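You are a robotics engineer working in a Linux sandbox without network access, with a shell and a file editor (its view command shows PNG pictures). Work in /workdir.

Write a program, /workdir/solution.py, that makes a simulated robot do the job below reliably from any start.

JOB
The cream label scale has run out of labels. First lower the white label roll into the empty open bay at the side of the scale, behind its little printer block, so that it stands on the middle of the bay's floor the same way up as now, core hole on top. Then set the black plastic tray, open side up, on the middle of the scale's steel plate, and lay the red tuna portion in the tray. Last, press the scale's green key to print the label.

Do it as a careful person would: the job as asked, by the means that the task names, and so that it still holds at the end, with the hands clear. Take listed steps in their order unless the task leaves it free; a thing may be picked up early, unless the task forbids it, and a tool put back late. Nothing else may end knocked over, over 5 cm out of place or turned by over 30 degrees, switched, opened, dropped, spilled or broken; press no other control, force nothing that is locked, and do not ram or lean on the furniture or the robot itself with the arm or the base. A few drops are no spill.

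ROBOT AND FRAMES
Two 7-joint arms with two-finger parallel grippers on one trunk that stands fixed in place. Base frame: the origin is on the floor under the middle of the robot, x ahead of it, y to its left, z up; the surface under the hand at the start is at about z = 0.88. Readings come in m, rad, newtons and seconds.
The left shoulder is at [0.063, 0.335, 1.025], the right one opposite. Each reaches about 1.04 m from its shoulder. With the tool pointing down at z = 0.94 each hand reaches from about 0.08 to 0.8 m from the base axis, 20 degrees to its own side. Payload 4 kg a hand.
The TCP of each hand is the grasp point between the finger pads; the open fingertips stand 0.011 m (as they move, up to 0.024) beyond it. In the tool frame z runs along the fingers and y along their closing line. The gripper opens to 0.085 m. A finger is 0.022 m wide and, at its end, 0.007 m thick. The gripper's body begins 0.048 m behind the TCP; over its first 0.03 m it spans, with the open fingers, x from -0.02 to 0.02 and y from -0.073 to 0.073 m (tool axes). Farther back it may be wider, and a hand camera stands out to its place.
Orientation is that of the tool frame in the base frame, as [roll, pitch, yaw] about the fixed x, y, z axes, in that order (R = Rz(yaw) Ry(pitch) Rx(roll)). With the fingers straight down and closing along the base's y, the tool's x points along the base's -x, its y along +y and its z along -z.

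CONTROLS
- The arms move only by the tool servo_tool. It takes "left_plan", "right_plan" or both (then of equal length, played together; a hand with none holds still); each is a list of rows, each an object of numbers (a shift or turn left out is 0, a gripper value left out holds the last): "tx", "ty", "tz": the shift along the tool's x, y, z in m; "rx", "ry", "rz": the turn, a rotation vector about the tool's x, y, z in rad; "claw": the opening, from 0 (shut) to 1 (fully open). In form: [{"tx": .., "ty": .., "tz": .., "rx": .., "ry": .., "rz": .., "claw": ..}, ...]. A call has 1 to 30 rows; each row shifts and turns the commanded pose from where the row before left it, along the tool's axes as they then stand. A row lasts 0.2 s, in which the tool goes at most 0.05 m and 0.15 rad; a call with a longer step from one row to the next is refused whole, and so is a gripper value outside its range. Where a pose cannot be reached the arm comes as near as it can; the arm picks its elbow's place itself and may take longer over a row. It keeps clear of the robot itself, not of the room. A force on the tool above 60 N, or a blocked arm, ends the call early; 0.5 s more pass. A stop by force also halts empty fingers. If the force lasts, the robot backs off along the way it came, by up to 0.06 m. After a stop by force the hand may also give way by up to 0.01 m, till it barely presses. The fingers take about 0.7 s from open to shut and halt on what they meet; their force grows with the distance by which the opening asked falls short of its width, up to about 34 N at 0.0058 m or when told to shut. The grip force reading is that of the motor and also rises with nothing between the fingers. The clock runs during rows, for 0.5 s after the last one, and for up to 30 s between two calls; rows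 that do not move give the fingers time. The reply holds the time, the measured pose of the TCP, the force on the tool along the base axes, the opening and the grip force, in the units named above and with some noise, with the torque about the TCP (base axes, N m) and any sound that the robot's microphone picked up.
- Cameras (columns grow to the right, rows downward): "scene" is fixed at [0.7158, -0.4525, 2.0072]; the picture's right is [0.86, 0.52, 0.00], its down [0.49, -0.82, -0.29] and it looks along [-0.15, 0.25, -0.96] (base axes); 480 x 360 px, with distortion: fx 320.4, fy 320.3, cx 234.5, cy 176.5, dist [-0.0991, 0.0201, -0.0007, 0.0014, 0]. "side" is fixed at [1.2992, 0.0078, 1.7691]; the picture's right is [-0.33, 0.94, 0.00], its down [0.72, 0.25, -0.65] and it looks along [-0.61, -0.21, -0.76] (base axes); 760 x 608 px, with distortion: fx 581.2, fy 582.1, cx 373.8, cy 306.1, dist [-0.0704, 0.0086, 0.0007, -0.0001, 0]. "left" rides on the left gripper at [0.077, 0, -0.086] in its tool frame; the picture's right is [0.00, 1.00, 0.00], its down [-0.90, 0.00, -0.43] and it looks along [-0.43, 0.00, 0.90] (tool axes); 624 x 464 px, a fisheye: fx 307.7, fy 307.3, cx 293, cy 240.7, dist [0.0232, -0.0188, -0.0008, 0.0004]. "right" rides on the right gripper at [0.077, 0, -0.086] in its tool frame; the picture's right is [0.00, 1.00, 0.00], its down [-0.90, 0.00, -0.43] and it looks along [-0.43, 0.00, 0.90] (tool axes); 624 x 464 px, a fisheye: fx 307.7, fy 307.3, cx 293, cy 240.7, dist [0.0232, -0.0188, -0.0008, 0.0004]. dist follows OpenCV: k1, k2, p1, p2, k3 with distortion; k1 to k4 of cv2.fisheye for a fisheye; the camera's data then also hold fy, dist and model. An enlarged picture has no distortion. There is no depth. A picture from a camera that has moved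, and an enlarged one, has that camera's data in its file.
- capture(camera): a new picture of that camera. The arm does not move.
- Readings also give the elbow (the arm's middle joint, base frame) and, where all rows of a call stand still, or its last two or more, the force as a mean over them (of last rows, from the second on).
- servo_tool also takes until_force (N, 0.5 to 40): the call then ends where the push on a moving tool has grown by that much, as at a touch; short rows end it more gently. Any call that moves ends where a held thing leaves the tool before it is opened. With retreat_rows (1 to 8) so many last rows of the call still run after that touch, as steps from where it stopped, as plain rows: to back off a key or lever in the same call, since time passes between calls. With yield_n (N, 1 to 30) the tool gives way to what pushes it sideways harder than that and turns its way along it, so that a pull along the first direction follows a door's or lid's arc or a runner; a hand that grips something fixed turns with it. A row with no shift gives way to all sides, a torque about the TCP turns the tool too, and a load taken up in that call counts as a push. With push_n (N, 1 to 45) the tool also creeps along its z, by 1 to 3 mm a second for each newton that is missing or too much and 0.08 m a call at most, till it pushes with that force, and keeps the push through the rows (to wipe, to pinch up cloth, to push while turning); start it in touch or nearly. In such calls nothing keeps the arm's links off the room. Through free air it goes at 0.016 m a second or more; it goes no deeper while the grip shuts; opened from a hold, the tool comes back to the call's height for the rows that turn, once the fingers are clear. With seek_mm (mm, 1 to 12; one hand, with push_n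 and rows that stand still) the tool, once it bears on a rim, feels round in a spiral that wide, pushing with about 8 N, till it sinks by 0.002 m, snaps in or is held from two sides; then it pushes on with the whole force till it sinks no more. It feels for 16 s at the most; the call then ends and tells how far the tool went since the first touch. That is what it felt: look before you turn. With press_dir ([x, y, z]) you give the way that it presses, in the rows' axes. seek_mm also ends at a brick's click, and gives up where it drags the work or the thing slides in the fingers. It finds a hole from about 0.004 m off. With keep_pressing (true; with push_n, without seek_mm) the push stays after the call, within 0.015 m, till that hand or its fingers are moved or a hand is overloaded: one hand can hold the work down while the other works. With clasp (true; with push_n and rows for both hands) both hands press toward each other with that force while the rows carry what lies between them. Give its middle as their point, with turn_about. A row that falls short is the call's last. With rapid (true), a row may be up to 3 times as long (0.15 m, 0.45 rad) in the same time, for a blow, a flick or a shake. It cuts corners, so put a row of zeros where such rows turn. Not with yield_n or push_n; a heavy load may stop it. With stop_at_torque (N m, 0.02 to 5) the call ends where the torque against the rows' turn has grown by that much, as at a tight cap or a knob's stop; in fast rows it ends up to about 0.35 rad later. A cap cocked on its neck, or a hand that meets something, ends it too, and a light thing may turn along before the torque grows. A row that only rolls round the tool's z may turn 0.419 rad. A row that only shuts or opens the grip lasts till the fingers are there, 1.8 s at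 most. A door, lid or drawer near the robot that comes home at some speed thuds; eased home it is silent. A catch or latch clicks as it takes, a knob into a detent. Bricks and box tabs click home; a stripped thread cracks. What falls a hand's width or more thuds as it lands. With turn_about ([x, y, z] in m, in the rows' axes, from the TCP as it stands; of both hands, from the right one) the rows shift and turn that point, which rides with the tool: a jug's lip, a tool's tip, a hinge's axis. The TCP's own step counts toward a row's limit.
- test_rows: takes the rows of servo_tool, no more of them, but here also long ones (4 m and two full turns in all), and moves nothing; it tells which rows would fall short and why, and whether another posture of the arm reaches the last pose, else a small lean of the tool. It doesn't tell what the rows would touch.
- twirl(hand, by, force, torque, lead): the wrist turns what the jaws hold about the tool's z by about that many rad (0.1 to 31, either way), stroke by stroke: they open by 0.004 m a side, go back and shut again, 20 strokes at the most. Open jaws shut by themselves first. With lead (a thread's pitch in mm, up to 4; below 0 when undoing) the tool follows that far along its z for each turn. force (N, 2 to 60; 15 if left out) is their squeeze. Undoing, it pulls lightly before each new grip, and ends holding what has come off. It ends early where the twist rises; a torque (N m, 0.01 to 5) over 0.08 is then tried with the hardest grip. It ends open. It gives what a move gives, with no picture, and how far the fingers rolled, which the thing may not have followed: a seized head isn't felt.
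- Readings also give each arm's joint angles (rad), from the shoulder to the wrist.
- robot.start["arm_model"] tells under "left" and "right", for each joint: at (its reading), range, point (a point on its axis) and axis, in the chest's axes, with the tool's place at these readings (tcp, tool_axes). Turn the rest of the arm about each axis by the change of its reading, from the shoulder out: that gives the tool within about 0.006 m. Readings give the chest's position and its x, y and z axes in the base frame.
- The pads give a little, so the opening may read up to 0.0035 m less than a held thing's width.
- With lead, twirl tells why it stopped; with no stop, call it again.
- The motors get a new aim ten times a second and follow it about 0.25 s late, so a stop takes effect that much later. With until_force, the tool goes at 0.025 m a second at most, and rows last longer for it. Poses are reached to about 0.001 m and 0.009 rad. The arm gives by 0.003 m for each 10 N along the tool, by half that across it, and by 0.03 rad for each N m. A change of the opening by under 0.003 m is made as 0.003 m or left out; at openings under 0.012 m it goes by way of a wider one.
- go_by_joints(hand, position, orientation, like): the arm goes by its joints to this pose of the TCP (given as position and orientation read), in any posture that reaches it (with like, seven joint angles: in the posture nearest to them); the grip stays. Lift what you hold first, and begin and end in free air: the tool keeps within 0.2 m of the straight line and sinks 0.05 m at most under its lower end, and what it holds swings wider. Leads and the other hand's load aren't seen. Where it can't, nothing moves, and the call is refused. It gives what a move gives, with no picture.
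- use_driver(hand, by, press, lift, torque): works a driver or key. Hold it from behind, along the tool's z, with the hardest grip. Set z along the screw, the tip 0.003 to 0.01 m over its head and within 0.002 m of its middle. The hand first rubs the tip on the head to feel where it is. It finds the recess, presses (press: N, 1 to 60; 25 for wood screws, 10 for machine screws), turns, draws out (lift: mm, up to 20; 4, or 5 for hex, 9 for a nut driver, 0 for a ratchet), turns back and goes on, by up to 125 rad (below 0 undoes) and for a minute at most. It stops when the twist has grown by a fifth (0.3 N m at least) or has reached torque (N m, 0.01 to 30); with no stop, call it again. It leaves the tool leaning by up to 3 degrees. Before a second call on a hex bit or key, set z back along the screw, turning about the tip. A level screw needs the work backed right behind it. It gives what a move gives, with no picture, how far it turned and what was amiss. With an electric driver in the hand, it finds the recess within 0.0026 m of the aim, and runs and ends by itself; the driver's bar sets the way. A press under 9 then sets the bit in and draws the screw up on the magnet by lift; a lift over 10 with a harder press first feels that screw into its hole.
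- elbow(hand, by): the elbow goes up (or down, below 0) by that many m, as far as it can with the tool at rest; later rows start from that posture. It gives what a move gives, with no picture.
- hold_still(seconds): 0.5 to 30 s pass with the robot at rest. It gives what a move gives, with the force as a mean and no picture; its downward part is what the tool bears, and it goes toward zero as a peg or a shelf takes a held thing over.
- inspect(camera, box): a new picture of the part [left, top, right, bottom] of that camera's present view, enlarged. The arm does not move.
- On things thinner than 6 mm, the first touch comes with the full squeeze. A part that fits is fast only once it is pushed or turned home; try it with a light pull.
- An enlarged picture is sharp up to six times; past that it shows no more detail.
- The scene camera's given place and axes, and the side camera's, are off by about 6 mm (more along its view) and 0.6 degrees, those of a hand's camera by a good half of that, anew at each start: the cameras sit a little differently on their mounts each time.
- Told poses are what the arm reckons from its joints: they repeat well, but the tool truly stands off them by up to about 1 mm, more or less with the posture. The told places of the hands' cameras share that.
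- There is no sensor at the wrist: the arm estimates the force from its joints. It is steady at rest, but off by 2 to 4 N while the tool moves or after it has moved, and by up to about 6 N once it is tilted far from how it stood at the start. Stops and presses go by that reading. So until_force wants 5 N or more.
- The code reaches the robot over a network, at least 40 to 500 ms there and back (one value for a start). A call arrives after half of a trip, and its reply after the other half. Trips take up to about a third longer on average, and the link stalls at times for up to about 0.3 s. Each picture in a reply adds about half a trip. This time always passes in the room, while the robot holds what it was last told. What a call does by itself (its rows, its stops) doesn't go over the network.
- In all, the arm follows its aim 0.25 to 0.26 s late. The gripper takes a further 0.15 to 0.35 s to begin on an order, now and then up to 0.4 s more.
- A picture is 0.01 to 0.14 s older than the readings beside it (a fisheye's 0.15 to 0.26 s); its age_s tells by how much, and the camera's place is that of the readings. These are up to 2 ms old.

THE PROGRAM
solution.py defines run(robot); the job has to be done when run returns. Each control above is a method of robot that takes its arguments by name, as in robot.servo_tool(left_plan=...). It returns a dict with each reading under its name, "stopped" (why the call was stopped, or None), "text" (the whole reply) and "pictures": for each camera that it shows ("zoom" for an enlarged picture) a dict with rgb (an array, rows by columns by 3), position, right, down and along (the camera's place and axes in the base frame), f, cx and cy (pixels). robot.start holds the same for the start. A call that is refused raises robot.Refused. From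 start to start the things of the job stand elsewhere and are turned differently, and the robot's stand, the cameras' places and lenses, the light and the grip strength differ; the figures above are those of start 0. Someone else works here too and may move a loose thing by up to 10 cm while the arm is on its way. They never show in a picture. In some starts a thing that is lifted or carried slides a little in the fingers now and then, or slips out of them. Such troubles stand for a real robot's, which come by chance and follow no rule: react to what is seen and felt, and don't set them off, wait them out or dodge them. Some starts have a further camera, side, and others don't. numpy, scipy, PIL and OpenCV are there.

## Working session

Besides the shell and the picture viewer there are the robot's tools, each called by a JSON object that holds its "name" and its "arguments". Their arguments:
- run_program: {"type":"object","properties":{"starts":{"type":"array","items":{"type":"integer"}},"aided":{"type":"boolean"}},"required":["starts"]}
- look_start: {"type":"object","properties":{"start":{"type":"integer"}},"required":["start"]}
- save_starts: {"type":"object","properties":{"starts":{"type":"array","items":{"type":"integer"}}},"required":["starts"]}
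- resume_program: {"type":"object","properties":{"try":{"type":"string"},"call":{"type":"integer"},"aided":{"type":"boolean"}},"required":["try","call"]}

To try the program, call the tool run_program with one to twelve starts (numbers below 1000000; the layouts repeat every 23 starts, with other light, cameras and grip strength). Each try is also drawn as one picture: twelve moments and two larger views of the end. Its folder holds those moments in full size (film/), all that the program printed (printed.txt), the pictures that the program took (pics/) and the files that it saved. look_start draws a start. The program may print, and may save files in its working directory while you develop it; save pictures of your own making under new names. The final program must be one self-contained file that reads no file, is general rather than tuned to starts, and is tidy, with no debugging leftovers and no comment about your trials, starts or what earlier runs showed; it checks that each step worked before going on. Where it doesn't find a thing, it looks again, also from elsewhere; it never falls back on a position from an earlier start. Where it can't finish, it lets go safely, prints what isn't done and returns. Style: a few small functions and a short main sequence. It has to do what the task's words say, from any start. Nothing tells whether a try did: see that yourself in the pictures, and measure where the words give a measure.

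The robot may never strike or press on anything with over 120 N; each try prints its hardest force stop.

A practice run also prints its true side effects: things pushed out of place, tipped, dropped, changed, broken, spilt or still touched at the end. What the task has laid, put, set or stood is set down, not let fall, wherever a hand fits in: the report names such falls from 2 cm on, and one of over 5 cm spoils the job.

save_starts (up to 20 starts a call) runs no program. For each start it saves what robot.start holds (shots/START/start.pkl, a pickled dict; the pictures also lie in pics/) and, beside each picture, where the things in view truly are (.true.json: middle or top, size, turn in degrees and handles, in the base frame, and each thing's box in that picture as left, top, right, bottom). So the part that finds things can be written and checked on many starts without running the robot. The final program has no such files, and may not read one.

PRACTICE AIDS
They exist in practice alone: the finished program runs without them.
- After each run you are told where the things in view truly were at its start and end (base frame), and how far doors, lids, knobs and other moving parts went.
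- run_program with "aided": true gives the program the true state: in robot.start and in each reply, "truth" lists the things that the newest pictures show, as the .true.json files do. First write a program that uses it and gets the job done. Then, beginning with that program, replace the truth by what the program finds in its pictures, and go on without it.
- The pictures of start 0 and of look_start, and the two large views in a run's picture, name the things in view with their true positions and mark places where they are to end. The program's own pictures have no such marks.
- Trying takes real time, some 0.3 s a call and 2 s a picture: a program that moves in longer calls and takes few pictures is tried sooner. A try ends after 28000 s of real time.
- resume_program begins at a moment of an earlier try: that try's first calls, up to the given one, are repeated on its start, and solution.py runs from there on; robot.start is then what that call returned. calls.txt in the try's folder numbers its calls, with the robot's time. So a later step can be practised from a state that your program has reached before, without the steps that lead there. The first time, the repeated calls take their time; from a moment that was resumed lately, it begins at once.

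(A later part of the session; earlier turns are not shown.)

{"name": "run_program", "arguments": {"starts": [9,1], "aided": true}}

```text
start 9: the program crashed; ended at 524 s after 272 calls; force stops 0; side effects: portion tuna broken; picture: runs/008_start9/film.png
truly, at the start (base frame, m): label roll middle [0.367, 0.169, 0.91], turned -53.0 degrees; label roll bay top [0.593, 0.31, 0.892], turned 180.0 degrees; food tray middle [0.446, 0.566, 0.902], turned -25.0 degrees; label scale plate top [0.83, 0.32, 0.985], turned 180.0 degrees; tuna portion middle [0.639, 0.803, 0.894], turned 72.0 degrees; label scale print key middle [0.705, 0.54, 0.946], slid to -0.0 (shut 0.0, open 0.005)
truly, at the end (base frame, m): label roll middle [0.593, 0.306, 0.922], turned 15.0 degrees; label roll bay top [0.593, 0.31, 0.892], turned 180.0 degrees; food tray middle [0.831, 0.321, 1.007], turned 0.0 degrees; label scale plate top [0.83, 0.32, 0.985], turned 180.0 degrees; tuna portion middle [0.644, 0.804, 0.894], turned 70.0 degrees; label scale print key middle [0.705, 0.54, 0.946], slid to -0.0 (shut 0.0, open 0.005); label scale tare key middle [0.775, 0.54, 0.946], slid to -0.0 (shut 0.0, open 0.005); label scale salmon key middle [0.858, 0.565, 0.946], slid to -0.0 (shut 0.0, open 0.005); label scale clam key middle [0.858, 0.515, 0.946], slid to -0.0 (shut 0.0, open 0.005); label scale octopus key middle [0.914, 0.565, 0.946], slid to -0.0 (shut 0.0, open 0.005); label scale bass key middle [0.914, 0.515, 0.946], slid to -0.0 (shut 0.0, open 0.005); label scale sole key middle [0.97, 0.565, 0.946], slid to -0.0 (shut 0.0, open 0.005); label scale prawn key middle [0.97, 0.515, 0.946], slid to -0.0 (shut 0.0, open 0.005)
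truly, parts that move: label scale print key slides from 0 (shut) to 5 (open) mm: -0 at the start, -0 to -0 on the way, -0 at the end; label scale tare key slides from 0 (shut) to 5 (open) mm: -0 at the start, -0 to -0 on the way, -0 at the end; label scale pan slides from -3 (shut) to 9 (open) mm: -0 at the start, -0 to 0.1 on the way, 0 at the end; label scale clam key slides from 0 (shut) to 5 (open) mm: -0 at the start, -0 to -0 on the way, -0 at the end; label scale salmon key slides from 0 (shut) to 5 (open) mm: -0 at the start, -0 to -0 on the way, -0 at the end; label scale bass key slides from 0 (shut) to 5 (open) mm: -0 at the start, -0 to -0 on the way, -0 at the end; label scale octopus key slides from 0 (shut) to 5 (open) mm: -0 at the start, -0 to -0 on the way, -0 at the end; label scale prawn key slides from 0 (shut) to 5 (open) mm: -0 at the start, -0 to -0 on the way, -0 at the end
tray: the tray is not in the grip
tuna: the tuna is not in the grip
tuna: the tuna is not in the grip
tuna: the tuna is not in the grip
tuna: the tuna is not in the grip
tuna: the tuna is not in the grip
tuna: the tuna is not in the grip
tuna: the tuna is not in the grip
tuna: the tuna is not in the grip
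tuna: the tuna is not in the grip
tuna: the tuna is not in the grip
tuna: the tuna is not in the grip
tuna: the tuna is not in the grip
Traceback (most recent call last):
  File "solution.py", line 678, in run
    place(hands, eyes, thing)
    ~~~~~^^^^^^^^^^^^^^^^^^^^
  File "solution.py", line 644, in place
    raise Stuck(f"the {thing.name} could not be brought to its place")
<run_path>.Stuck: the tuna could not be brought to its place

start 1: the program ran to its end; ended at 342 s after 156 calls; force stops 0; side effects: none; picture: runs/008_start1/film.png
truly, at the start (base frame, m): label roll middle [0.329, -0.107, 0.91], turned -61.0 degrees; label roll bay top [0.603, -0.165, 0.892], turned 135.0 degrees; food tray middle [0.655, 0.137, 0.902], turned 161.0 degrees; label scale plate top [0.778, -0.325, 0.985], turned 135.0 degrees; tuna portion middle [0.814, 0.322, 0.894], turned -144.0 degrees; label scale print key middle [0.845, -0.081, 0.946], slid to -0.0 (shut 0.0, open 0.005)
truly, at the end (base frame, m): label roll middle [0.6, -0.166, 0.922], turned -60.0 degrees; label roll bay top [0.603, -0.165, 0.892], turned 135.0 degrees; food tray middle [0.779, -0.325, 1.007], turned 120.0 degrees; label scale plate top [0.778, -0.325, 0.985], turned 135.0 degrees; tuna portion middle [0.778, -0.323, 1.003], turned -44.0 degrees; label scale print key middle [0.845, -0.081, 0.946], slid to -0.0 (shut 0.0, open 0.005)
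truly, parts that move: label scale print key slides from 0 (shut) to 5 (open) mm: -0 at the start, -0 to 4.8 on the way, -0 at the end; label scale pan slides from -3 (shut) to 9 (open) mm: -0 at the start, -0 to 0.2 on the way, 0.1 at the end; label scale tare key slides from 0 (shut) to 5 (open) mm: -0 at the start, -0 to -0 on the way, -0 at the end; label scale clam key slides from 0 (shut) to 5 (open) mm: -0 at the start, -0 to -0 on the way, -0 at the end; label scale salmon key slides from 0 (shut) to 5 (open) mm: -0 at the start, -0 to -0 on the way, -0 at the end; label scale bass key slides from 0 (shut) to 5 (open) mm: -0 at the start, -0 to -0 on the way, -0 at the end; label scale octopus key slides from 0 (shut) to 5 (open) mm: -0 at the start, -0 to -0 on the way, -0 at the end; label scale prawn key slides from 0 (shut) to 5 (open) mm: -0 at the start, -0 to -0 on the way, -0 at the end
tuna: stopped in row 7 (right hand): the held thing left the tool; the commanded pose is now the measured one
TILTED tuna portion {'name': 'tuna portion', 'centre': [0.439, -0.063, 0.894], 'size': [0.131, 0.067, 0.028], 'yaw': 59.0, 'tilt': 180, 'foot_top_z': [0.88, 0.908]}
TILTED tuna portion {'name': 'tuna portion', 'centre': [0.439, -0.063, 0.894], 'size': [0.131, 0.067, 0.028], 'yaw': 59.0, 'tilt': 180, 'foot_top_z': [0.88, 0.908]}
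TILTED tuna portion {'name': 'tuna portion', 'centre': [0.466, -0.041, 0.894], 'size': [0.131, 0.067, 0.028], 'yaw': 107.0, 'tilt': 180, 'foot_top_z': [0.88, 0.908]}
TILTED tuna portion {'name': 'tuna portion', 'centre': [0.466, -0.041, 0.894], 'size': [0.131, 0.067, 0.028], 'yaw': 107.0, 'tilt': 180, 'foot_top_z': [0.88, 0.908]}
TILTED tuna portion {'name': 'tuna portion', 'centre': [0.466, -0.041, 0.894], 'size': [0.131, 0.067, 0.028], 'yaw': 107.0, 'tilt': 180, 'foot_top_z': [0.88, 0.908]}
TILTED tuna portion {'name': 'tuna portion', 'centre': [0.778, -0.323, 1.003], 'size': [0.131, 0.067, 0.028], 'yaw': -44.0, 'tilt': 180, 'foot_top_z': [0.989, 1.016]}
```

```bash
cd /workdir && cut -c1-260 runs/008_start1/log.txt
```

```text
1 t=2 go_by l 0  [ 0.704 -0.136  1.189] F [ 1.8  0.4 -0.2] gap 0.0853 0.1 q [ 0.46  0.    0.29  1.4  -0.01  1.72  2.5 ] dq=0.20 arm_clear=0.318  
2 t=4 go_by l 0  [ 0.791 -0.211  1.194] F [ 0.   1.2 -0.7] gap 0.0853 0.1 q [-0.08 -0.03  0.1   1.41 -0.    1.71  2.4 ] dq=0.04 arm_clear=0.378  
3 t=6 go_by l 0  [ 0.896 -0.248  1.2  ] F [ 1.1 -0.2 -1.9] gap 0.0853 0.1 q [-0.46 -0.07  0.08  1.43 -0.    1.7   2.3 ] dq=0.03 arm_clear=0.374  
4 t=8 go_by l 0  [ 1.004 -0.247  1.204] F [-0.3  1.9  1.3] gap 0.0853 0.0 q [-0.86 -0.1   0.04  1.45  0.    1.7   2.2 ] dq=0.05 arm_clear=0.358  
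5 t=11 go_by r 0  [0.251 0.338 1.194] F [ 2.1 -1.9  0.3] gap 0.0853 0.2 q [-0.16 -0.04  0.02  1.42  0.    1.71  2.41] dq=0.04 arm_clear=0.145  
6 t=13 go_by r 0  [0.213 0.439 1.199] F [ 2.2 -0.8 -2. ] gap 0.0853 0.0 q [-0.49 -0.07  0.06  1.44 -0.    1.71  2.31] dq=0.05 arm_clear=0.209  
7 t=14 go_by r 0  [0.213 0.544 1.204] F [ 1.   0.6 -2.2] gap 0.0853 0.1 q [-0.86 -0.1   0.04  1.45  0.    1.7   2.2 ] dq=0.05 arm_clear=0.198  
8 capture {'camera': 'scene'}
PLAN label roll from [0.472 0.163 0.88 ] 164: left w=0.45 tilt=32 az=134 end=[0.237 0.014 0.892] 165 via=[] q=[ 0.7  0.2  0.   1.9 -0.7  0.8  1.3] 1.3s
9 t=18 go_by l 0  [ 0.826 -0.272  1.15 ] F [0.1 2.4 0.4] gap 0.0853 0.1 q [-0.65 -0.02 -0.14  1.56 -0.16  1.47  1.98] dq=0.18 arm_clear=0.373  
10 t=20 go_by l 0  [ 0.655 -0.198  1.101] F [0.3 0.8 1.1] gap 0.0853 0.0 q [-0.15  0.05 -0.04  1.69 -0.32  1.23  1.76] dq=0.06 arm_clear=0.300  
11 t=22 go_by l 0  [ 0.542 -0.05   1.056] F [-0.2  1.3  0.2] gap 0.0853 0.0 q [ 0.19  0.13 -0.11  1.81 -0.47  0.99  1.53] dq=0.09 arm_clear=0.229  
12 t=24 go_by l 0  [0.508 0.126 1.008] F [ 0.9 -1.1  1.9] gap 0.0853 0.1 q [ 0.62  0.2  -0.07  1.93 -0.63  0.75  1.32] dq=0.07 arm_clear=0.088  
13 capture {'camera': 'left'}
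14 t=25 servo l 4  [0.494 0.14  0.974] F [0.2 1.3 1.1] gap 0.0853 0.0 q [ 0.67  0.28 -0.06  1.95 -0.7   0.64  1.37] dq=0.03 arm_clear=0.075  
15 capture {'camera': 'left'}
16 t=27 servo l 3  [0.494 0.14  0.975] F [0.6 1.  0.7] gap 0.0853 0.0 q [ 0.67  0.28 -0.06  1.95 -0.69  0.65  1.37] dq=0.00 arm_clear=0.075  
17 t=30 servo l 14 7 [0.471 0.163 0.923] F [ 0.  -0.7  0.2] gap 0.0853 0.0 q [ 0.68  0.41 -0.13  1.96 -0.78  0.48  1.44] dq=0.01 arm_clear=0.052  
18 t=32 servo l 3  [0.471 0.163 0.923] F [-0.2 -0.9 -0.2] gap 0.0796 30.7 q [ 0.68  0.41 -0.13  1.96 -0.78  0.49  1.44] dq=0.00 arm_clear=0.052  
19 t=34 servo l 7  [0.42  0.131 0.947] F [-1.1 -0.7 -1.8] gap 0.0796 30.7 q [ 0.68  0.46 -0.04  1.76 -0.69  0.66  1.38] dq=0.01 arm_clear=0.083  
20 t=36 servo l 8  [0.36  0.092 0.986] F [-0.7 -1.  -3.1] gap 0.0796 30.9 q [ 0.65  0.54  0.01  1.49 -0.61  0.85  1.28] dq=0.02 arm_clear=0.123  
21 t=38 servo l 7  [0.298 0.053 0.984] F [-2.1 -1.4 -2.1] gap 0.0796 30.5 q [ 0.62  0.7   0.05  1.2  -0.6   1.    1.25] dq=0.02 arm_clear=0.101  
22 t=40 servo l 7  [0.238 0.015 0.985] F [-2.  -0.5 -1.1] gap 0.0796 30.3 q [ 0.57  0.87  0.06  0.85 -0.57  1.17  1.2 ] dq=0.01 arm_clear=0.069  
23 t=44 servo l 12 6 [0.238 0.014 0.935] F [-2.   1.2  3.9] gap 0.0796 30.9 q [ 0.56  0.91  0.04  0.94 -0.58  1.06  1.25] dq=0.01 arm_clear=0.034  
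24 t=46 servo l 3  [0.238 0.014 0.935] F [-1.2 -0.4 -0.3] gap 0.0853 0.0 q [ 0.56  0.91  0.04  0.93 -0.58  1.06  1.25] dq=0.00 arm_clear=0.033  
25 t=49 servo l 10 12 [ 0.253 -0.001  0.966] F [1.  0.1 0.3] gap 0.0853 0.1 q [ 0.54  0.86  0.04  0.95 -0.57  1.11  1.25] dq=0.01 arm_clear=0.045  
26 t=50 servo l 3  [ 0.275 -0.023  1.017] F [ 1.  -0.7  0.6] gap 0.0853 0.0 q [ 0.49  0.78  0.03  0.92 -0.55  1.22  1.24] dq=0.01 arm_clear=0.085  
27 t=51 servo l 3  [ 0.275 -0.023  1.017] F [ 1.  -0.7  0.5] gap 0.0853 0.1 q [ 0.49  0.78  0.03  0.92 -0.55  1.22  1.24] dq=0.00 arm_clear=0.085  
28 capture {'camera': 'left'}
29 t=54 go_by l 0  [ 0.63  -0.334  1.141] F [-1.2  1.1  0.7] gap 0.0853 0.0 q [-0.21  0.34  0.01  1.19 -0.27  1.46  1.24] dq=0.01 arm_clear=0.331  
30 t=57 go_by l 0  [ 1.004 -0.246  1.204] F [3.6 0.5 1.1] gap 0.0853 0.1 q [-0.91 -0.1  -0.01  1.45 -0.    1.7   1.25] dq=0.01 arm_clear=0.354  
31 capture {'camera': 'scene'}
PLAN tray from [ 0.414 -0.24   0.88 ] 26: right w=0.57 tilt=41 az=-161 end=[0.    0.    0.985] -15 via=[] q=[ 0.5  0.9 -1.1  1.3  1.5  1.6 -2.1] 0.4s
32 t=62 go_by r 0  [0.237 0.455 1.195] F [ 1.8 -1.5 -1.6] gap 0.0853 0.2 q [-0.8  -0.09 -0.15  1.47 -0.05  1.75  0.86] dq=0.02 arm_clear=0.200  
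33 t=67 go_by r 0  [0.284 0.382 1.189] F [ 1.6 -0.7 -0.5] gap 0.0853 0.0 q [-0.75 -0.08 -0.34  1.48 -0.11  1.81 -0.47] dq=0.04 arm_clear=0.190  
34 t=72 go_by r 0  [0.348 0.33  1.184] F [ 2.5 -2.4 -2.4] gap 0.0853 0.1 q [-0.69 -0.06 -0.52  1.49 -0.17  1.87 -1.81] dq=0.07 arm_clear=0.170  
35 t=75 go_by r 0  [0.254 0.185 1.091] F [ 0.9 -1.3 -2.4] gap 0.0853 0.0 q [-0.04  0.41 -0.74  1.41  0.65  1.7  -1.91] dq=0.09 arm_clear=0.099  
36 t=78 go_by r 0  [ 0.469 -0.126  0.996] F [ 2.  -0.1 -3. ] gap 0.0853 0.1 q [ 0.52  0.89 -1.06  1.33  1.47  1.52 -2.06] dq=0.08 arm_clear=0.048  
37 capture {'camera': 'right'}
38 t=79 servo r 4  [ 0.447 -0.14   0.965] F [ 1.8  0.5 -2.8] gap 0.0853 0.1 q [ 0.48  0.93 -1.03  1.35  1.5   1.45 -2.07] dq=0.01 arm_clear=0.062  
39 t=81 servo r 3  [ 0.447 -0.14   0.965] F [ 1.6  0.7 -2.7] gap 0.0344 0.1 q [ 0.48  0.93 -1.03  1.35  1.5   1.45 -2.07] dq=0.00 arm_clear=0.062  
40 t=85 servo r 13 7 [ 0.416 -0.164  0.919] F [ 0.9 -1.  -1.7] gap 0.0344 0.1 q [ 0.46  1.01 -0.99  1.33  1.57  1.37 -2.07] dq=0.01 arm_clear=0.067  
41 t=87 servo r 3  [ 0.416 -0.164  0.919] F [ 0.9 -0.9 -1.4] gap 0.0027 25.2 q [ 0.46  1.01 -0.99  1.33  1.57  1.37 -2.07] dq=0.00 arm_clear=0.067  
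42 t=89 servo r 10  [ 0.338 -0.113  1.05 ] F [ 0.7  0.4 -2.4] gap 0.0027 25.8 q [ 0.32  0.82 -1.07  1.24  1.41  1.53 -1.91] dq=0.01 arm_clear=0.088  
43 t=91 servo r 7  [ 0.25  -0.057  1.05 ] F [ 0.1 -1.3 -2.1] gap 0.0027 25.7 q [ 0.2   0.8  -1.03  1.24  1.36  1.59 -2.01] dq=0.00 arm_clear=0.113  
44 t=94 servo r 7  [ 0.159 -0.007  1.05 ] F [ 0.9 -1.  -2.4] gap 0.0027 25.4 q [ 0.1   0.82 -0.94  1.15  1.32  1.65 -2.06] dq=0.02 arm_clear=0.113  
45 t=96 servo r 7  [0.051 0.056 1.05 ] F [ 0.2  0.2 -3.4] gap 0.0027 25.5 q [-0.17  0.78 -0.97  1.24  1.34  1.49 -1.92] dq=0.01 arm_clear=0.052  
46 t=98 servo r 7 6 [0.052 0.056 1.024] F [ 0.5  0.9 -0.3] gap 0.0027 25.9 q [-0.17  0.81 -0.97  1.28  1.37  1.48 -1.98] dq=0.02 arm_clear=0.058  
47 t=99 servo r 3  [0.052 0.056 1.022] F [ 0.7  0.7 -3.7] gap 0.034 0.1 q [-0.17  0.82 -0.97  1.29  1.37  1.47 -1.99] dq=0.00 arm_clear=0.059  
48 t=102 servo r 10 12 [0.077 0.054 1.053] F [ 0.2 -0.2 -3.5] gap 0.034 0.0 q [-0.14  0.76 -0.98  1.27  1.32  1.52 -1.97] dq=0.01 arm_clear=0.062  
49 t=104 servo r 4  [0.117 0.05  1.099] F [ 0.4 -0.5 -2. ] gap 0.034 0.1 q [-0.08  0.7  -1.    1.22  1.28  1.62 -1.94] dq=0.01 arm_clear=0.071  
50 t=106 servo r 3  [0.116 0.05  1.098] F [ 0.4 -0.6 -2.2] gap 0.0848 0.2 q [-0.08  0.71 -1.    1.21  1.28  1.63 -1.94] dq=0.00 arm_clear=0.071  
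51 capture {'camera': 'right'}
52 t=109 go_by r 0  [0.34  0.26  1.121] F [ 0.9 -0.7 -2.2] gap 0.0848 0.1 q [ 0.31  0.23 -0.36  1.52  0.43  1.84 -1.54] dq=0.00 arm_clear=0.048  
53 t=112 go_by r 0  [0.241 0.386 1.153] F [ 1.  -0.1 -2.5] gap 0.0848 0.0 q [-0.24  0.06 -0.11  1.48  0.21  1.77 -1.74] dq=0.07 arm_clear=0.127  
54 t=114 go_by r 0  [0.213 0.544 1.205] F [ 1.3 -0.4 -1.8] gap 0.0848 0.0 q [-0.82 -0.1   0.07  1.45  0.01  1.7  -1.95] dq=0.08 arm_clear=0.199  
55 capture {'camera': 'scene'}
PLAN tuna from [ 0.432 -0.483  0.88 ] 81: left w=0.80 tilt=27 az=-99 end=[0.42 0.02 0.88] -30 via=[] q=[-0.   0.9 -0.6  0.9  0.8  1.2 -1.1] 7.8s
56 t=125 go_by l 0  [ 0.936 -0.358  1.172] F [3.9 0.8 0.1] gap 0.0853 0.1 q [-0.69  0.15 -0.16  1.31  0.21  1.59  0.64] dq=0.03 arm_clear=0.395  
57 t=127 go_by l 0  [ 0.801 -0.442  1.12 ] F [3.6 0.6 1.7] gap 0.0853 0.1 q [-0.4   0.4  -0.21  1.18  0.39  1.48  0.05] dq=0.04 arm_clear=0.355  
58 t=131 go_by l 0  [ 0.44  -0.435  0.994] F [ 2.   4.1 -1.6] gap 0.0853 0.1 q [ 0.    0.85 -0.5   0.91  0.79  1.23 -1.12] dq=0.06 arm_clear=0.167  
59 capture {'camera': 'left'}
60 t=133 servo l 4  [ 0.437 -0.453  0.959] F [ 0.3  1.  -1.3] gap 0.0853 0.1 q [-0.01  0.91 -0.48  0.91  0.8   1.17 -1.12] dq=0.01 arm_clear=0.131  
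61 t=136 servo l 14 7 [ 0.432 -0.48   0.905] F [1.8 1.5 0.9] gap 0.0853 0.1 q [-0.02  0.99 -0.44  0.9   0.82  1.07 -1.12] dq=0.01 arm_clear=0.078  
62 t=138 servo l 3  [ 0.432 -0.48   0.906] F [1.9 1.3 1.8] gap 0.0633 3.1 q [-0.02  0.99 -0.44  0.9   0.82  1.07 -1.12] dq=0.00 arm_clear=0.079  
63 t=140 servo l 3  [ 0.432 -0.479  0.906] F [1.5 1.8 1.8] gap 0.0616 6.6 q [-0.02  0.99 -0.44  0.9   0.82  1.07 -1.12] dq=0.00 arm_clear=0.079  
64 t=142 servo l 10  [ 0.431 -0.371  0.931] F [ 2.1  1.7 -1.3] gap 0.0616 6.6 q [-0.11  0.78 -0.6   1.33  0.86  0.85 -0.96] dq=0.01 arm_clear=0.104  
65 t=146 servo l 13  [ 0.429 -0.241  0.93 ] F [-0.7  1.7 -3.2] gap 0.0616 6.2 q [-0.35  0.77 -0.98  1.6   0.84  0.69 -0.32] dq=0.01 arm_clear=0.104  
66 t=149 servo l 13  [ 0.426 -0.113  0.929] F [-0.1 -1.  -2. ] gap 0.0616 6.1 q [-0.37  0.96 -1.3   1.59  0.8   0.88  0.3 ] dq=0.01 arm_clear=0.103  
67 t=151 servo l 7  [0.423 0.018 0.93 ] F [-0.1 -0.6 -3.3] gap 0.0612 5.5 q [-0.15  0.83 -1.23  1.74  0.83  0.73 -0.  ] dq=0.01 arm_clear=0.104  
68 t=153 servo l 7 6 [0.422 0.018 0.908] F [ 0.3 -0.4 -2.2] gap 0.0616 5.7 q [-0.12  0.84 -1.17  1.78  0.88  0.66 -0.04] dq=0.01 arm_clear=0.081 stopped in row 7 (left hand): the force on the tool changed by as much as w 
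69 t=155 servo l 3  [0.422 0.018 0.908] F [ 0.7 -0.3 -0.1] gap 0.0853 0.1 q [-0.12  0.84 -1.17  1.78  0.88  0.66 -0.04] dq=0.00 arm_clear=0.081  
70 t=157 servo l 10 12 [0.438 0.01  0.943] F [1.  0.4 0.5] gap 0.0853 0.0 q [-0.2   0.79 -1.26  1.77  0.8   0.74  0.03] dq=0.01 arm_clear=0.116  
71 t=159 servo l 4  [ 0.462 -0.004  0.997] F [-0.9 -0.1  0.3] gap 0.0853 0.1 q [-0.33  0.74 -1.41  1.74  0.71  0.86  0.1 ] dq=0.01 arm_clear=0.170  
72 t=160 servo l 3  [ 0.462 -0.004  0.997] F [-0.8 -0.1  0.2] gap 0.0853 0.2 q [-0.33  0.74 -1.41  1.74  0.71  0.86  0.1 ] dq=0.00 arm_clear=0.170  
73 capture {'camera': 'left'}
74 t=162 go_by l 0  [ 0.571 -0.196  0.985] F [ 1.3 -0.1  0.3] gap 0.0853 0.0 q [-0.46  0.51 -1.02  1.67  0.5   1.06  0.13] dq=0.04 arm_clear=0.169  
75 t=165 go_by l 0  [ 0.733 -0.303  1.038] F [3.9 1.5 1. ] gap 0.0853 0.1 q [-0.61  0.32 -0.7   1.6   0.35  1.28  0.1 ] dq=0.01 arm_clear=0.262  
76 t=168 go_by l 0  [ 1.003 -0.247  1.204] F [0.7 3.2 0.7] gap 0.0853 0.0 q [-0.9  -0.1   0.    1.45  0.    1.7   0.1 ] dq=0.00 arm_clear=0.355  
77 capture {'camera': 'scene'}
PLAN tuna from [0.419 0.019 0.88 ] -31: right w=0.47 tilt=27 az=-31 end=[-0.001 -0.001  0.987] 180 via=[] q=[-0.3  0.6 -0.8  1.5 -0.1  1.1  1.4] 0.3s
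78 t=173 go_by r 0  [0.225 0.347 1.167] F [ 2.9 -1.3 -1.5] gap 0.0848 0.0 q [-0.53  0.03 -0.1   1.46 -0.18  1.67 -0.6 ] dq=0.02 arm_clear=0.145  
79 t=178 go_by r 0  [0.35  0.191 1.145] F [ 3.  -3.1 -0.9] gap 0.0848 0.1 q [-0.27  0.14 -0.29  1.48 -0.38  1.63  0.78] dq=0.01 arm_clear=0.096  
80 t=181 go_by r 0  [0.378 0.044 0.994] F [ 1.8 -2.4 -1. ] gap 0.0848 0.0 q [-0.27  0.57 -0.79  1.55 -0.08  1.08  1.43] dq=0.00 arm_clear=0.062  
81 capture {'camera': 'right'}
82 t=182 servo r 4  [0.393 0.035 0.958] F [ 1.1 -3.  -1.1] gap 0.0848 0.0 q [-0.22  0.61 -0.77  1.61 -0.06  0.97  1.41] dq=0.00 arm_clear=0.080  
83 t=186 servo r 13 7 [0.417 0.021 0.905] F [ 2.5 -1.7 -0.5] gap 0.0848 0.1 q [-0.14  0.69 -0.74  1.68 -0.03  0.81  1.38] dq=0.00 arm_clear=0.072  
84 t=187 servo r 3  [0.417 0.021 0.905] F [ 2.1 -2.1  0.4] gap 0.0636 2.3 q [-0.14  0.69 -0.74  1.68 -0.03  0.81  1.38] dq=0.00 arm_clear=0.072  
85 t=189 servo r 3  [0.417 0.021 0.905] F [ 2.6 -2.   0.5] gap 0.062 6.4 q [-0.14  0.69 -0.74  1.68 -0.03  0.81  1.38] dq=0.00 arm_clear=0.072  
86 t=191 servo r 11  [0.355 0.018 1.002] F [ 2.4 -0.6 -0.5] gap 0.0596 0.1 q [-0.24  0.52 -0.7   1.57 -0.13  0.96  1.2 ] dq=0.20 arm_clear=0.064 stopped in row 7 (right hand): the held thing left the tool; the commanded  
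87 t=192 servo r 3  [0.355 0.018 1.002] F [ 2.2 -1.  -0.7] gap 0.0724 0.1 q [-0.24  0.52 -0.71  1.57 -0.13  0.96  1.2 ] dq=0.00 arm_clear=0.064  
88 t=195 servo r 9 12 [0.342 0.031 1.038] F [ 1.5 -1.2 -1.6] gap 0.0724 0.0 q [-0.29  0.48 -0.72  1.51 -0.15  1.07  1.22] dq=0.00 arm_clear=0.051  
89 t=196 servo r 4  [0.324 0.053 1.091] F [ 3.2 -0.4 -0.4] gap 0.0724 0.2 q [-0.35  0.42 -0.73  1.4  -0.18  1.24  1.24] dq=0.01 arm_clear=0.051  
90 t=198 servo r 3  [0.324 0.053 1.091] F [ 3.2 -0.4 -0.5] gap 0.0853 0.0 q [-0.35  0.42 -0.73  1.4  -0.18  1.24  1.24] dq=0.00 arm_clear=0.051  
## tuna: stopped in row 7 (right hand): the held thing left the tool; the commanded pose is now the measured one
91 t=200 go_by r 0  [0.31  0.16  1.122] F [ 1.  -2.  -1.5] gap 0.0853 0.1 q [-0.37  0.24 -0.73  1.41  0.05  1.5   1.2 ] dq=0.04 arm_clear=0.110  
92 t=202 go_by r 0  [0.194 0.346 1.159] F [ 1.  -1.7 -1. ] gap 0.0853 0.0 q [-0.71  0.08 -0.45  1.43  0.03  1.6   1.21] dq=0.08 arm_clear=0.119  
93 t=204 go_by r 0  [0.212 0.543 1.204] F [ 0.  -0.4 -3.2] gap 0.0853 0.1 q [-1.01 -0.1  -0.1   1.45 -0.01  1.7   1.25] dq=0.11 arm_clear=0.192  
94 capture {'camera': 'scene'}
## TILTED tuna portion {'name': 'tuna portion', 'centre': [0.439, -0.063, 0.894], 'size': [0.131, 0.067, 0.028], 'yaw': 59.0, 'tilt': 180, 'foot_top_z': [0.88, 0.908]}
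PLAN tuna from [0.425 0.054 0.88 ] -76: left w=0.96 tilt=0 az=-76 end=[0.42 0.02 0.88] -30 via=[] q=[ 0.8  0.6  0.   1.2 -0.   1.4 -1.8] 8.5s
95 t=215 go_by l 0  [ 0.857 -0.302  1.172] F [2.4 0.1 0.8] gap 0.0853 0.0 q [-0.49  0.08 -0.02  1.38  0.    1.62 -0.39] dq=0.02 arm_clear=0.379  
96 t=218 go_by l 0  [ 0.679 -0.275  1.127] F [2.8 2.3 0. ] gap 0.0853 0.1 q [-0.04  0.25  0.    1.31  0.    1.54 -0.87] dq=0.00 arm_clear=0.327  
97 t=220 go_by l 0  [ 0.518 -0.15   1.07 ] F [0.6 1.6 0.4] gap 0.0853 0.0 q [ 0.37  0.42 -0.02  1.24  0.01  1.46 -1.36] dq=0.02 arm_clear=0.253  
98 t=222 go_by l 0  [0.426 0.054 1.002] F [ 1.4  1.3 -0.2] gap 0.0853 0.0 q [ 0.8   0.6  -0.01  1.16  0.01  1.38 -1.84] dq=0.01 arm_clear=0.117  
99 capture {'camera': 'left'}
## TILTED tuna portion {'name': 'tuna portion', 'centre': [0.439, -0.063, 0.894], 'size': [0.131, 0.067, 0.028], 'yaw': 59.0, 'tilt': 180, 'foot_top_z': [0.88, 0.908]}
100 t=224 servo l 4  [0.425 0.055 0.963] F [1.5 0.2 1. ] gap 0.0853 0.2 q [ 0.8   0.62 -0.01  1.25  0.    1.27 -1.84] dq=0.00 arm_clear=0.117  
101 t=227 servo l 14 7 [0.425 0.055 0.901] F [1.9 0.7 0.4] gap 0.0853 0.0 q [ 0.8   0.68 -0.    1.36  0.    1.1  -1.83] dq=0.01 arm_clear=0.086  
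102 t=229 servo l 3  [0.425 0.055 0.901] F [ 1.5 -0.3 -0.5] gap 0.0692 2.3 q [ 0.8   0.68 -0.    1.36  0.    1.1  -1.83] dq=0.00 arm_clear=0.086 stopped in row 3 (left hand): the held thing left the tool; the commanded p 
103 t=231 servo l 3  [0.424 0.055 0.901] F [ 1.6 -0.6  0.4] gap 0.0608 4.5 q [ 0.8   0.68 -0.    1.36  0.    1.1  -1.83] dq=0.00 arm_clear=0.086  
104 t=232 servo l 3  [0.424 0.055 0.902] F [ 0.9 -0.1  2.2] gap 0.0596 9.9 q [ 0.8   0.68 -0.    1.36  0.    1.1  -1.83] dq=0.00 arm_clear=0.086  
105 t=234 servo l 7  [0.424 0.047 0.926] F [ 1.5  1.1 -1.7] gap 0.0592 9.6 q [ 0.81  0.66  0.04  1.31 -0.03  1.18 -1.97] dq=0.01 arm_clear=0.111  
106 t=236 servo l 7  [0.422 0.038 0.927] F [ 0.4 -0.1  0.3] gap 0.0592 8.9 q [ 0.84  0.66  0.13  1.31 -0.08  1.18 -2.24] dq=0.01 arm_clear=0.113  
107 t=238 servo l 7  [0.422 0.029 0.926] F [1.9 2.1 0.4] gap 0.0592 8.5 q [ 0.87  0.66  0.21  1.31 -0.14  1.18 -2.48] dq=0.01 arm_clear=0.112  
108 t=240 servo l 7  [0.42  0.02  0.927] F [ 0.6  1.4 -0.5] gap 0.0592 9.2 q [ 0.85  0.67  0.21  1.3  -0.14  1.19 -2.47] dq=0.01 arm_clear=0.111  
109 t=242 servo l 7 6 [0.42  0.02  0.906] F [1.2 1.  0.3] gap 0.0592 9.2 q [ 0.85  0.69  0.21  1.32 -0.14  1.15 -2.46] dq=0.03 arm_clear=0.091 stopped in row 6 (left hand): the force on the tool changed by as much as w 
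110 t=243 servo l 3 6 [0.42  0.02  0.906] F [ 2.3  0.6 -1.3] gap 0.0592 9.2 q [ 0.85  0.69  0.21  1.32 -0.15  1.14 -2.46] dq=0.03 arm_clear=0.091 stopped in row 3 (left hand): the force on the tool changed by as much as w 
111 t=245 servo l 3  [0.42  0.02  0.906] F [1.7 0.7 0.4] gap 0.0853 0.1 q [ 0.85  0.69  0.21  1.32 -0.15  1.14 -2.46] dq=0.00 arm_clear=0.091  
112 t=248 servo l 10 12 [0.42  0.02  0.946] F [ 1.1  0.6 -0.1] gap 0.0853 0.1 q [ 0.85  0.65  0.22  1.26 -0.14  1.25 -2.47] dq=0.00 arm_clear=0.127  
113 t=249 servo l 3  [0.419 0.019 1.006] F [ 0.8  1.4 -0.1] gap 0.0853 0.0 q [ 0.85  0.62  0.22  1.13 -0.13  1.41 -2.48] dq=0.00 arm_clear=0.130  
114 t=250 servo l 3  [0.419 0.019 1.006] F [ 0.9  1.6 -0.1] gap 0.0853 0.0 q [ 0.85  0.62  0.22  1.13 -0.13  1.41 -2.48] dq=0.00 arm_clear=0.129  
115 capture {'camera': 'left'}
## TILTED tuna portion {'name': 'tuna portion', 'centre': [0.466, -0.041, 0.894], 'size': [0.131, 0.067, 0.028], 'yaw': 107.0, 'tilt': 180, 'foot_top_z': [0.88, 0.908]}
116 t=253 go_by l 0  [ 0.523 -0.173  1.072] F [ 2.6 -1.6  1.6] gap 0.0853 0.1 q [ 0.43  0.44  0.19  1.21 -0.11  1.48 -2.4 ] dq=0.02 arm_clear=0.257  
117 t=255 go_by l 0  [ 0.687 -0.285  1.13 ] F [ 1.2  2.  -1.2] gap 0.0853 0.0 q [-0.01  0.26  0.13  1.29 -0.07  1.56 -2.33] dq=0.02 arm_clear=0.333  
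118 t=257 go_by l 0  [ 0.862 -0.305  1.174] F [1.5 0.6 1.6] gap 0.0853 0.1 q [-0.44  0.08  0.09  1.37 -0.04  1.63 -2.27] dq=0.02 arm_clear=0.378  
119 t=259 go_by l 0  [ 1.003 -0.246  1.204] F [3.  1.  0.3] gap 0.0853 0.0 q [-0.82 -0.1   0.07  1.45  0.01  1.7  -2.21] dq=0.08 arm_clear=0.358  
120 capture {'camera': 'scene'}
## TILTED tuna portion {'name': 'tuna portion', 'centre': [0.466, -0.041, 0.894], 'size': [0.131, 0.067, 0.028], 'yaw': 107.0, 'tilt': 180, 'foot_top_z': [0.88, 0.908]}
PLAN tuna from [0.421 0.02  0.88 ] -28: right w=0.47 tilt=27 az=-28 end=[-0.001 -0.001  0.987] 180 via=[] q=[-0.2  0.6 -0.8  1.5 -0.1  1.1  1.5] 0.5s
121 t=263 go_by r 0  [0.201 0.348 1.147] F [ 2.7 -1.7 -1.4] gap 0.0853 0.1 q [-0.87  0.06 -0.65  1.49  0.09  1.55  1.27] dq=0.04 arm_clear=0.120  
122 t=265 go_by r 0  [0.328 0.174 1.128] F [ 1.1 -1.5 -0.4] gap 0.0853 0.0 q [-0.78  0.22 -1.28  1.52  0.19  1.42  1.28] dq=0.02 arm_clear=0.134  
123 t=268 go_by r 0  [0.378 0.043 0.994] F [ 2.7 -1.3  0.3] gap 0.0853 0.1 q [-0.25  0.59 -0.78  1.52 -0.07  1.12  1.47] dq=0.01 arm_clear=0.061  
124 capture {'camera': 'right'}
## TILTED tuna portion {'name': 'tuna portion', 'centre': [0.466, -0.041, 0.894], 'size': [0.131, 0.067, 0.028], 'yaw': 107.0, 'tilt': 180, 'foot_top_z': [0.88, 0.908]}
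125 t=269 servo r 4  [0.395 0.034 0.959] F [ 3.1 -1.4 -0.5] gap 0.0853 0.0 q [-0.21  0.62 -0.77  1.59 -0.06  1.    1.46] dq=0.01 arm_clear=0.079  
126 t=273 servo r 14 7 [0.419 0.021 0.904] F [ 2.6 -1.8 -1.1] gap 0.0853 0.0 q [-0.12  0.7  -0.73  1.66 -0.03  0.84  1.43] dq=0.00 arm_clear=0.073  
127 t=275 servo r 3  [0.419 0.021 0.905] F [ 2.1 -1.4  1.6] gap 0.0628 1.5 q [-0.12  0.7  -0.73  1.66 -0.03  0.85  1.43] dq=0.00 arm_clear=0.073  
128 t=276 servo r 3  [0.419 0.021 0.905] F [ 2.  -1.7 -0.3] gap 0.0612 4.2 q [-0.12  0.7  -0.73  1.66 -0.03  0.85  1.43] dq=0.00 arm_clear=0.073  
129 t=278 servo r 3  [0.419 0.021 0.906] F [ 2.1 -2.3  1.2] gap 0.0596 9.2 q [-0.13  0.7  -0.73  1.66 -0.03  0.85  1.43] dq=0.00 arm_clear=0.072  
130 t=281 servo r 11  [0.329 0.018 1.002] F [ 1.6 -1.4 -2.3] gap 0.0592 8.7 q [-0.22  0.46 -0.62  1.62 -0.16  0.86  1.04] dq=0.00 arm_clear=0.067  
131 t=284 servo r 13  [0.221 0.013 1.034] F [ 0.6 -0.1 -2.7] gap 0.0592 8.8 q [ 0.2   0.34 -0.12  1.59  0.11  0.74 -0.13] dq=0.00 arm_clear=0.092  
132 t=287 servo r 13  [0.113 0.004 1.079] F [ 0.8 -1.  -2.5] gap 0.0592 8.6 q [ 0.44  0.64  0.26  0.96  0.26  1.31 -1.07] dq=0.01 arm_clear=0.058  
133 t=289 servo r 7  [ 0.002 -0.     1.08 ] F [ 1.1 -0.4 -4.2] gap 0.0592 8.5 q [ 0.23  0.85  0.24  0.56  0.18  1.44 -0.88] dq=0.00 arm_clear=0.048  
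134 t=294 servo r 16 6 [ 0.004 -0.001  1.014] F [ 0.9 -1.3 -1.3] gap 0.0596 9.3 q [ 0.26  0.84  0.24  0.79  0.19  1.24 -0.94] dq=0.02 arm_clear=0.047 stopped in row 16 (right hand): the force on the tool changed by as much as 
135 t=295 servo r 3  [ 0.004 -0.001  1.014] F [ 1.4 -1.6 -0.6] gap 0.0721 0.1 q [ 0.26  0.84  0.24  0.79  0.19  1.24 -0.94] dq=0.00 arm_clear=0.047  
136 t=298 servo r 10 12 [ 0.021 -0.001  1.049] F [ 1.5 -0.1 -2.4] gap 0.0721 0.0 q [ 0.28  0.81  0.25  0.74  0.19  1.32 -0.94] dq=0.00 arm_clear=0.061  
137 t=299 servo r 3  [ 0.049 -0.001  1.103] F [ 1.6 -0.7 -2.2] gap 0.0721 0.1 q [ 0.31  0.76  0.25  0.65  0.2   1.46 -0.93] dq=0.01 arm_clear=0.089  
138 t=301 servo r 3  [ 0.049 -0.001  1.103] F [ 1.6 -0.5 -2.2] gap 0.0848 0.0 q [ 0.31  0.76  0.25  0.65  0.2   1.46 -0.93] dq=0.00 arm_clear=0.089  
139 capture {'camera': 'right'}
## TILTED tuna portion {'name': 'tuna portion', 'centre': [0.778, -0.323, 1.003], 'size': [0.131, 0.067, 0.028], 'yaw': -44.0, 'tilt': 180, 'foot_top_z': [0.989, 1.016]}
140 t=303 go_by r 0  [0.213 0.046 1.282] F [ 1.2 -0.3 -1.5] gap 0.0848 0.0 q [ 0.31  0.27  0.07  0.9   0.04  1.48 -0.65] dq=0.02 arm_clear=0.098  
141 t=305 go_by r 0  [0.419 0.158 1.391] F [ 2.1 -1.  -1.6] gap 0.0848 0.0 q [ 0.29 -0.22 -0.15  1.14 -0.1   1.5  -0.39] dq=0.01 arm_clear=0.044  
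142 t=308 go_by r 0  [0.226 0.317 1.288] F [ 0.5  0.  -0.5] gap 0.0848 0.0 q [-0.29 -0.16 -0.06  1.3  -0.04  1.6  -0.67] dq=0.02 arm_clear=0.165  
143 t=310 go_by r 0  [0.213 0.544 1.204] F [ 0.5 -1.1 -0.7] gap 0.0848 0.0 q [-0.82 -0.1   0.07  1.45  0.01  1.7  -0.94] dq=0.08 arm_clear=0.199  
144 t=312 go_by l 0  [ 0.848 -0.363  1.165] F [0.7 0.1 2.6] gap 0.0853 0.1 q [-0.44  0.16  0.02  1.32  0.05  1.52 -1.8 ] dq=0.05 arm_clear=0.384  
145 t=315 go_by l 0  [ 0.618 -0.378  1.099] F [ 1.6  2.3 -1.7] gap 0.0853 0.0 q [ 0.01  0.41  0.08  1.2   0.06  1.31 -1.37] dq=0.01 arm_clear=0.286  
146 t=319 go_by l 0  [ 0.196 -0.194  1.062] F [ 1.   1.1 -1.7] gap 0.0853 0.0 q [ 0.5   0.77 -0.01  0.92  0.08  0.72 -0.1 ] dq=0.00 arm_clear=0.114  
147 t=322 servo l 3  [ 0.195 -0.194  1.061] F [ 0.4  0.8 -2.1] gap 0.0 17.8 q [ 0.5   0.77 -0.01  0.92  0.08  0.72 -0.1 ] dq=0.00 arm_clear=0.114  
148 t=326 servo l 21 8 [ 0.132 -0.217  0.987] F [-0.1  2.2  0.5] gap 0.0 17.7 q [ 0.5   1.02 -0.    0.64  0.07  0.75 -0.1 ] dq=0.01 arm_clear=0.043  
149 t=328 servo l 7 10 [ 0.133 -0.216  0.973] F [1.4 1.5 3.1] gap 0.0 20.9 q [ 0.49  1.02 -0.01  0.69  0.07  0.7  -0.09] dq=0.01 arm_clear=0.030  ['heard: click']
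150 t=330 servo l 2  [ 0.133 -0.217  0.983] F [ 2.2  2.5 -0.7] gap 0.0 17.9 q [ 0.49  1.02 -0.01  0.64  0.07  0.75 -0.09] dq=0.00 arm_clear=0.040  
151 t=331 servo l 5  [ 0.196 -0.194  1.062] F [-0.6  2.5  1.5] gap 0.0 17.7 q [ 0.5   0.76 -0.01  0.92  0.08  0.72 -0.1 ] dq=0.01 arm_clear=0.115  
152 t=334 servo l 3  [ 0.196 -0.194  1.062] F [0.1 1.9 1.9] gap 0.0853 0.0 q [ 0.5   0.77 -0.    0.92  0.08  0.72 -0.11] dq=0.01 arm_clear=0.114  
153 t=336 go_by l 0  [ 0.413 -0.38   1.113] F [1.8 3.6 0. ] gap 0.0853 0.1 q [ 0.15  0.55  0.    1.06  0.06  0.96 -0.11] dq=0.01 arm_clear=0.279  
154 t=337 go_by l 0  [ 0.661 -0.439  1.155] F [3.2 2.9 0. ] gap 0.0853 0.1 q [-0.2   0.33  0.    1.19  0.04  1.21 -0.11] dq=0.00 arm_clear=0.346  
155 t=339 go_by l 0  [ 0.873 -0.38   1.185] F [3.  2.3 0.2] gap 0.0853 0.1 q [-0.5   0.11  0.06  1.32  0.01  1.46 -0.1 ] dq=0.06 arm_clear=0.383  
156 t=342 go_by l 0  [ 1.003 -0.247  1.204] F [ 0.4 -0.2  0.1] gap 0.0853 0.0 q [-0.86 -0.1   0.04  1.45  0.    1.7  -0.11] dq=0.04 arm_clear=0.357  
```

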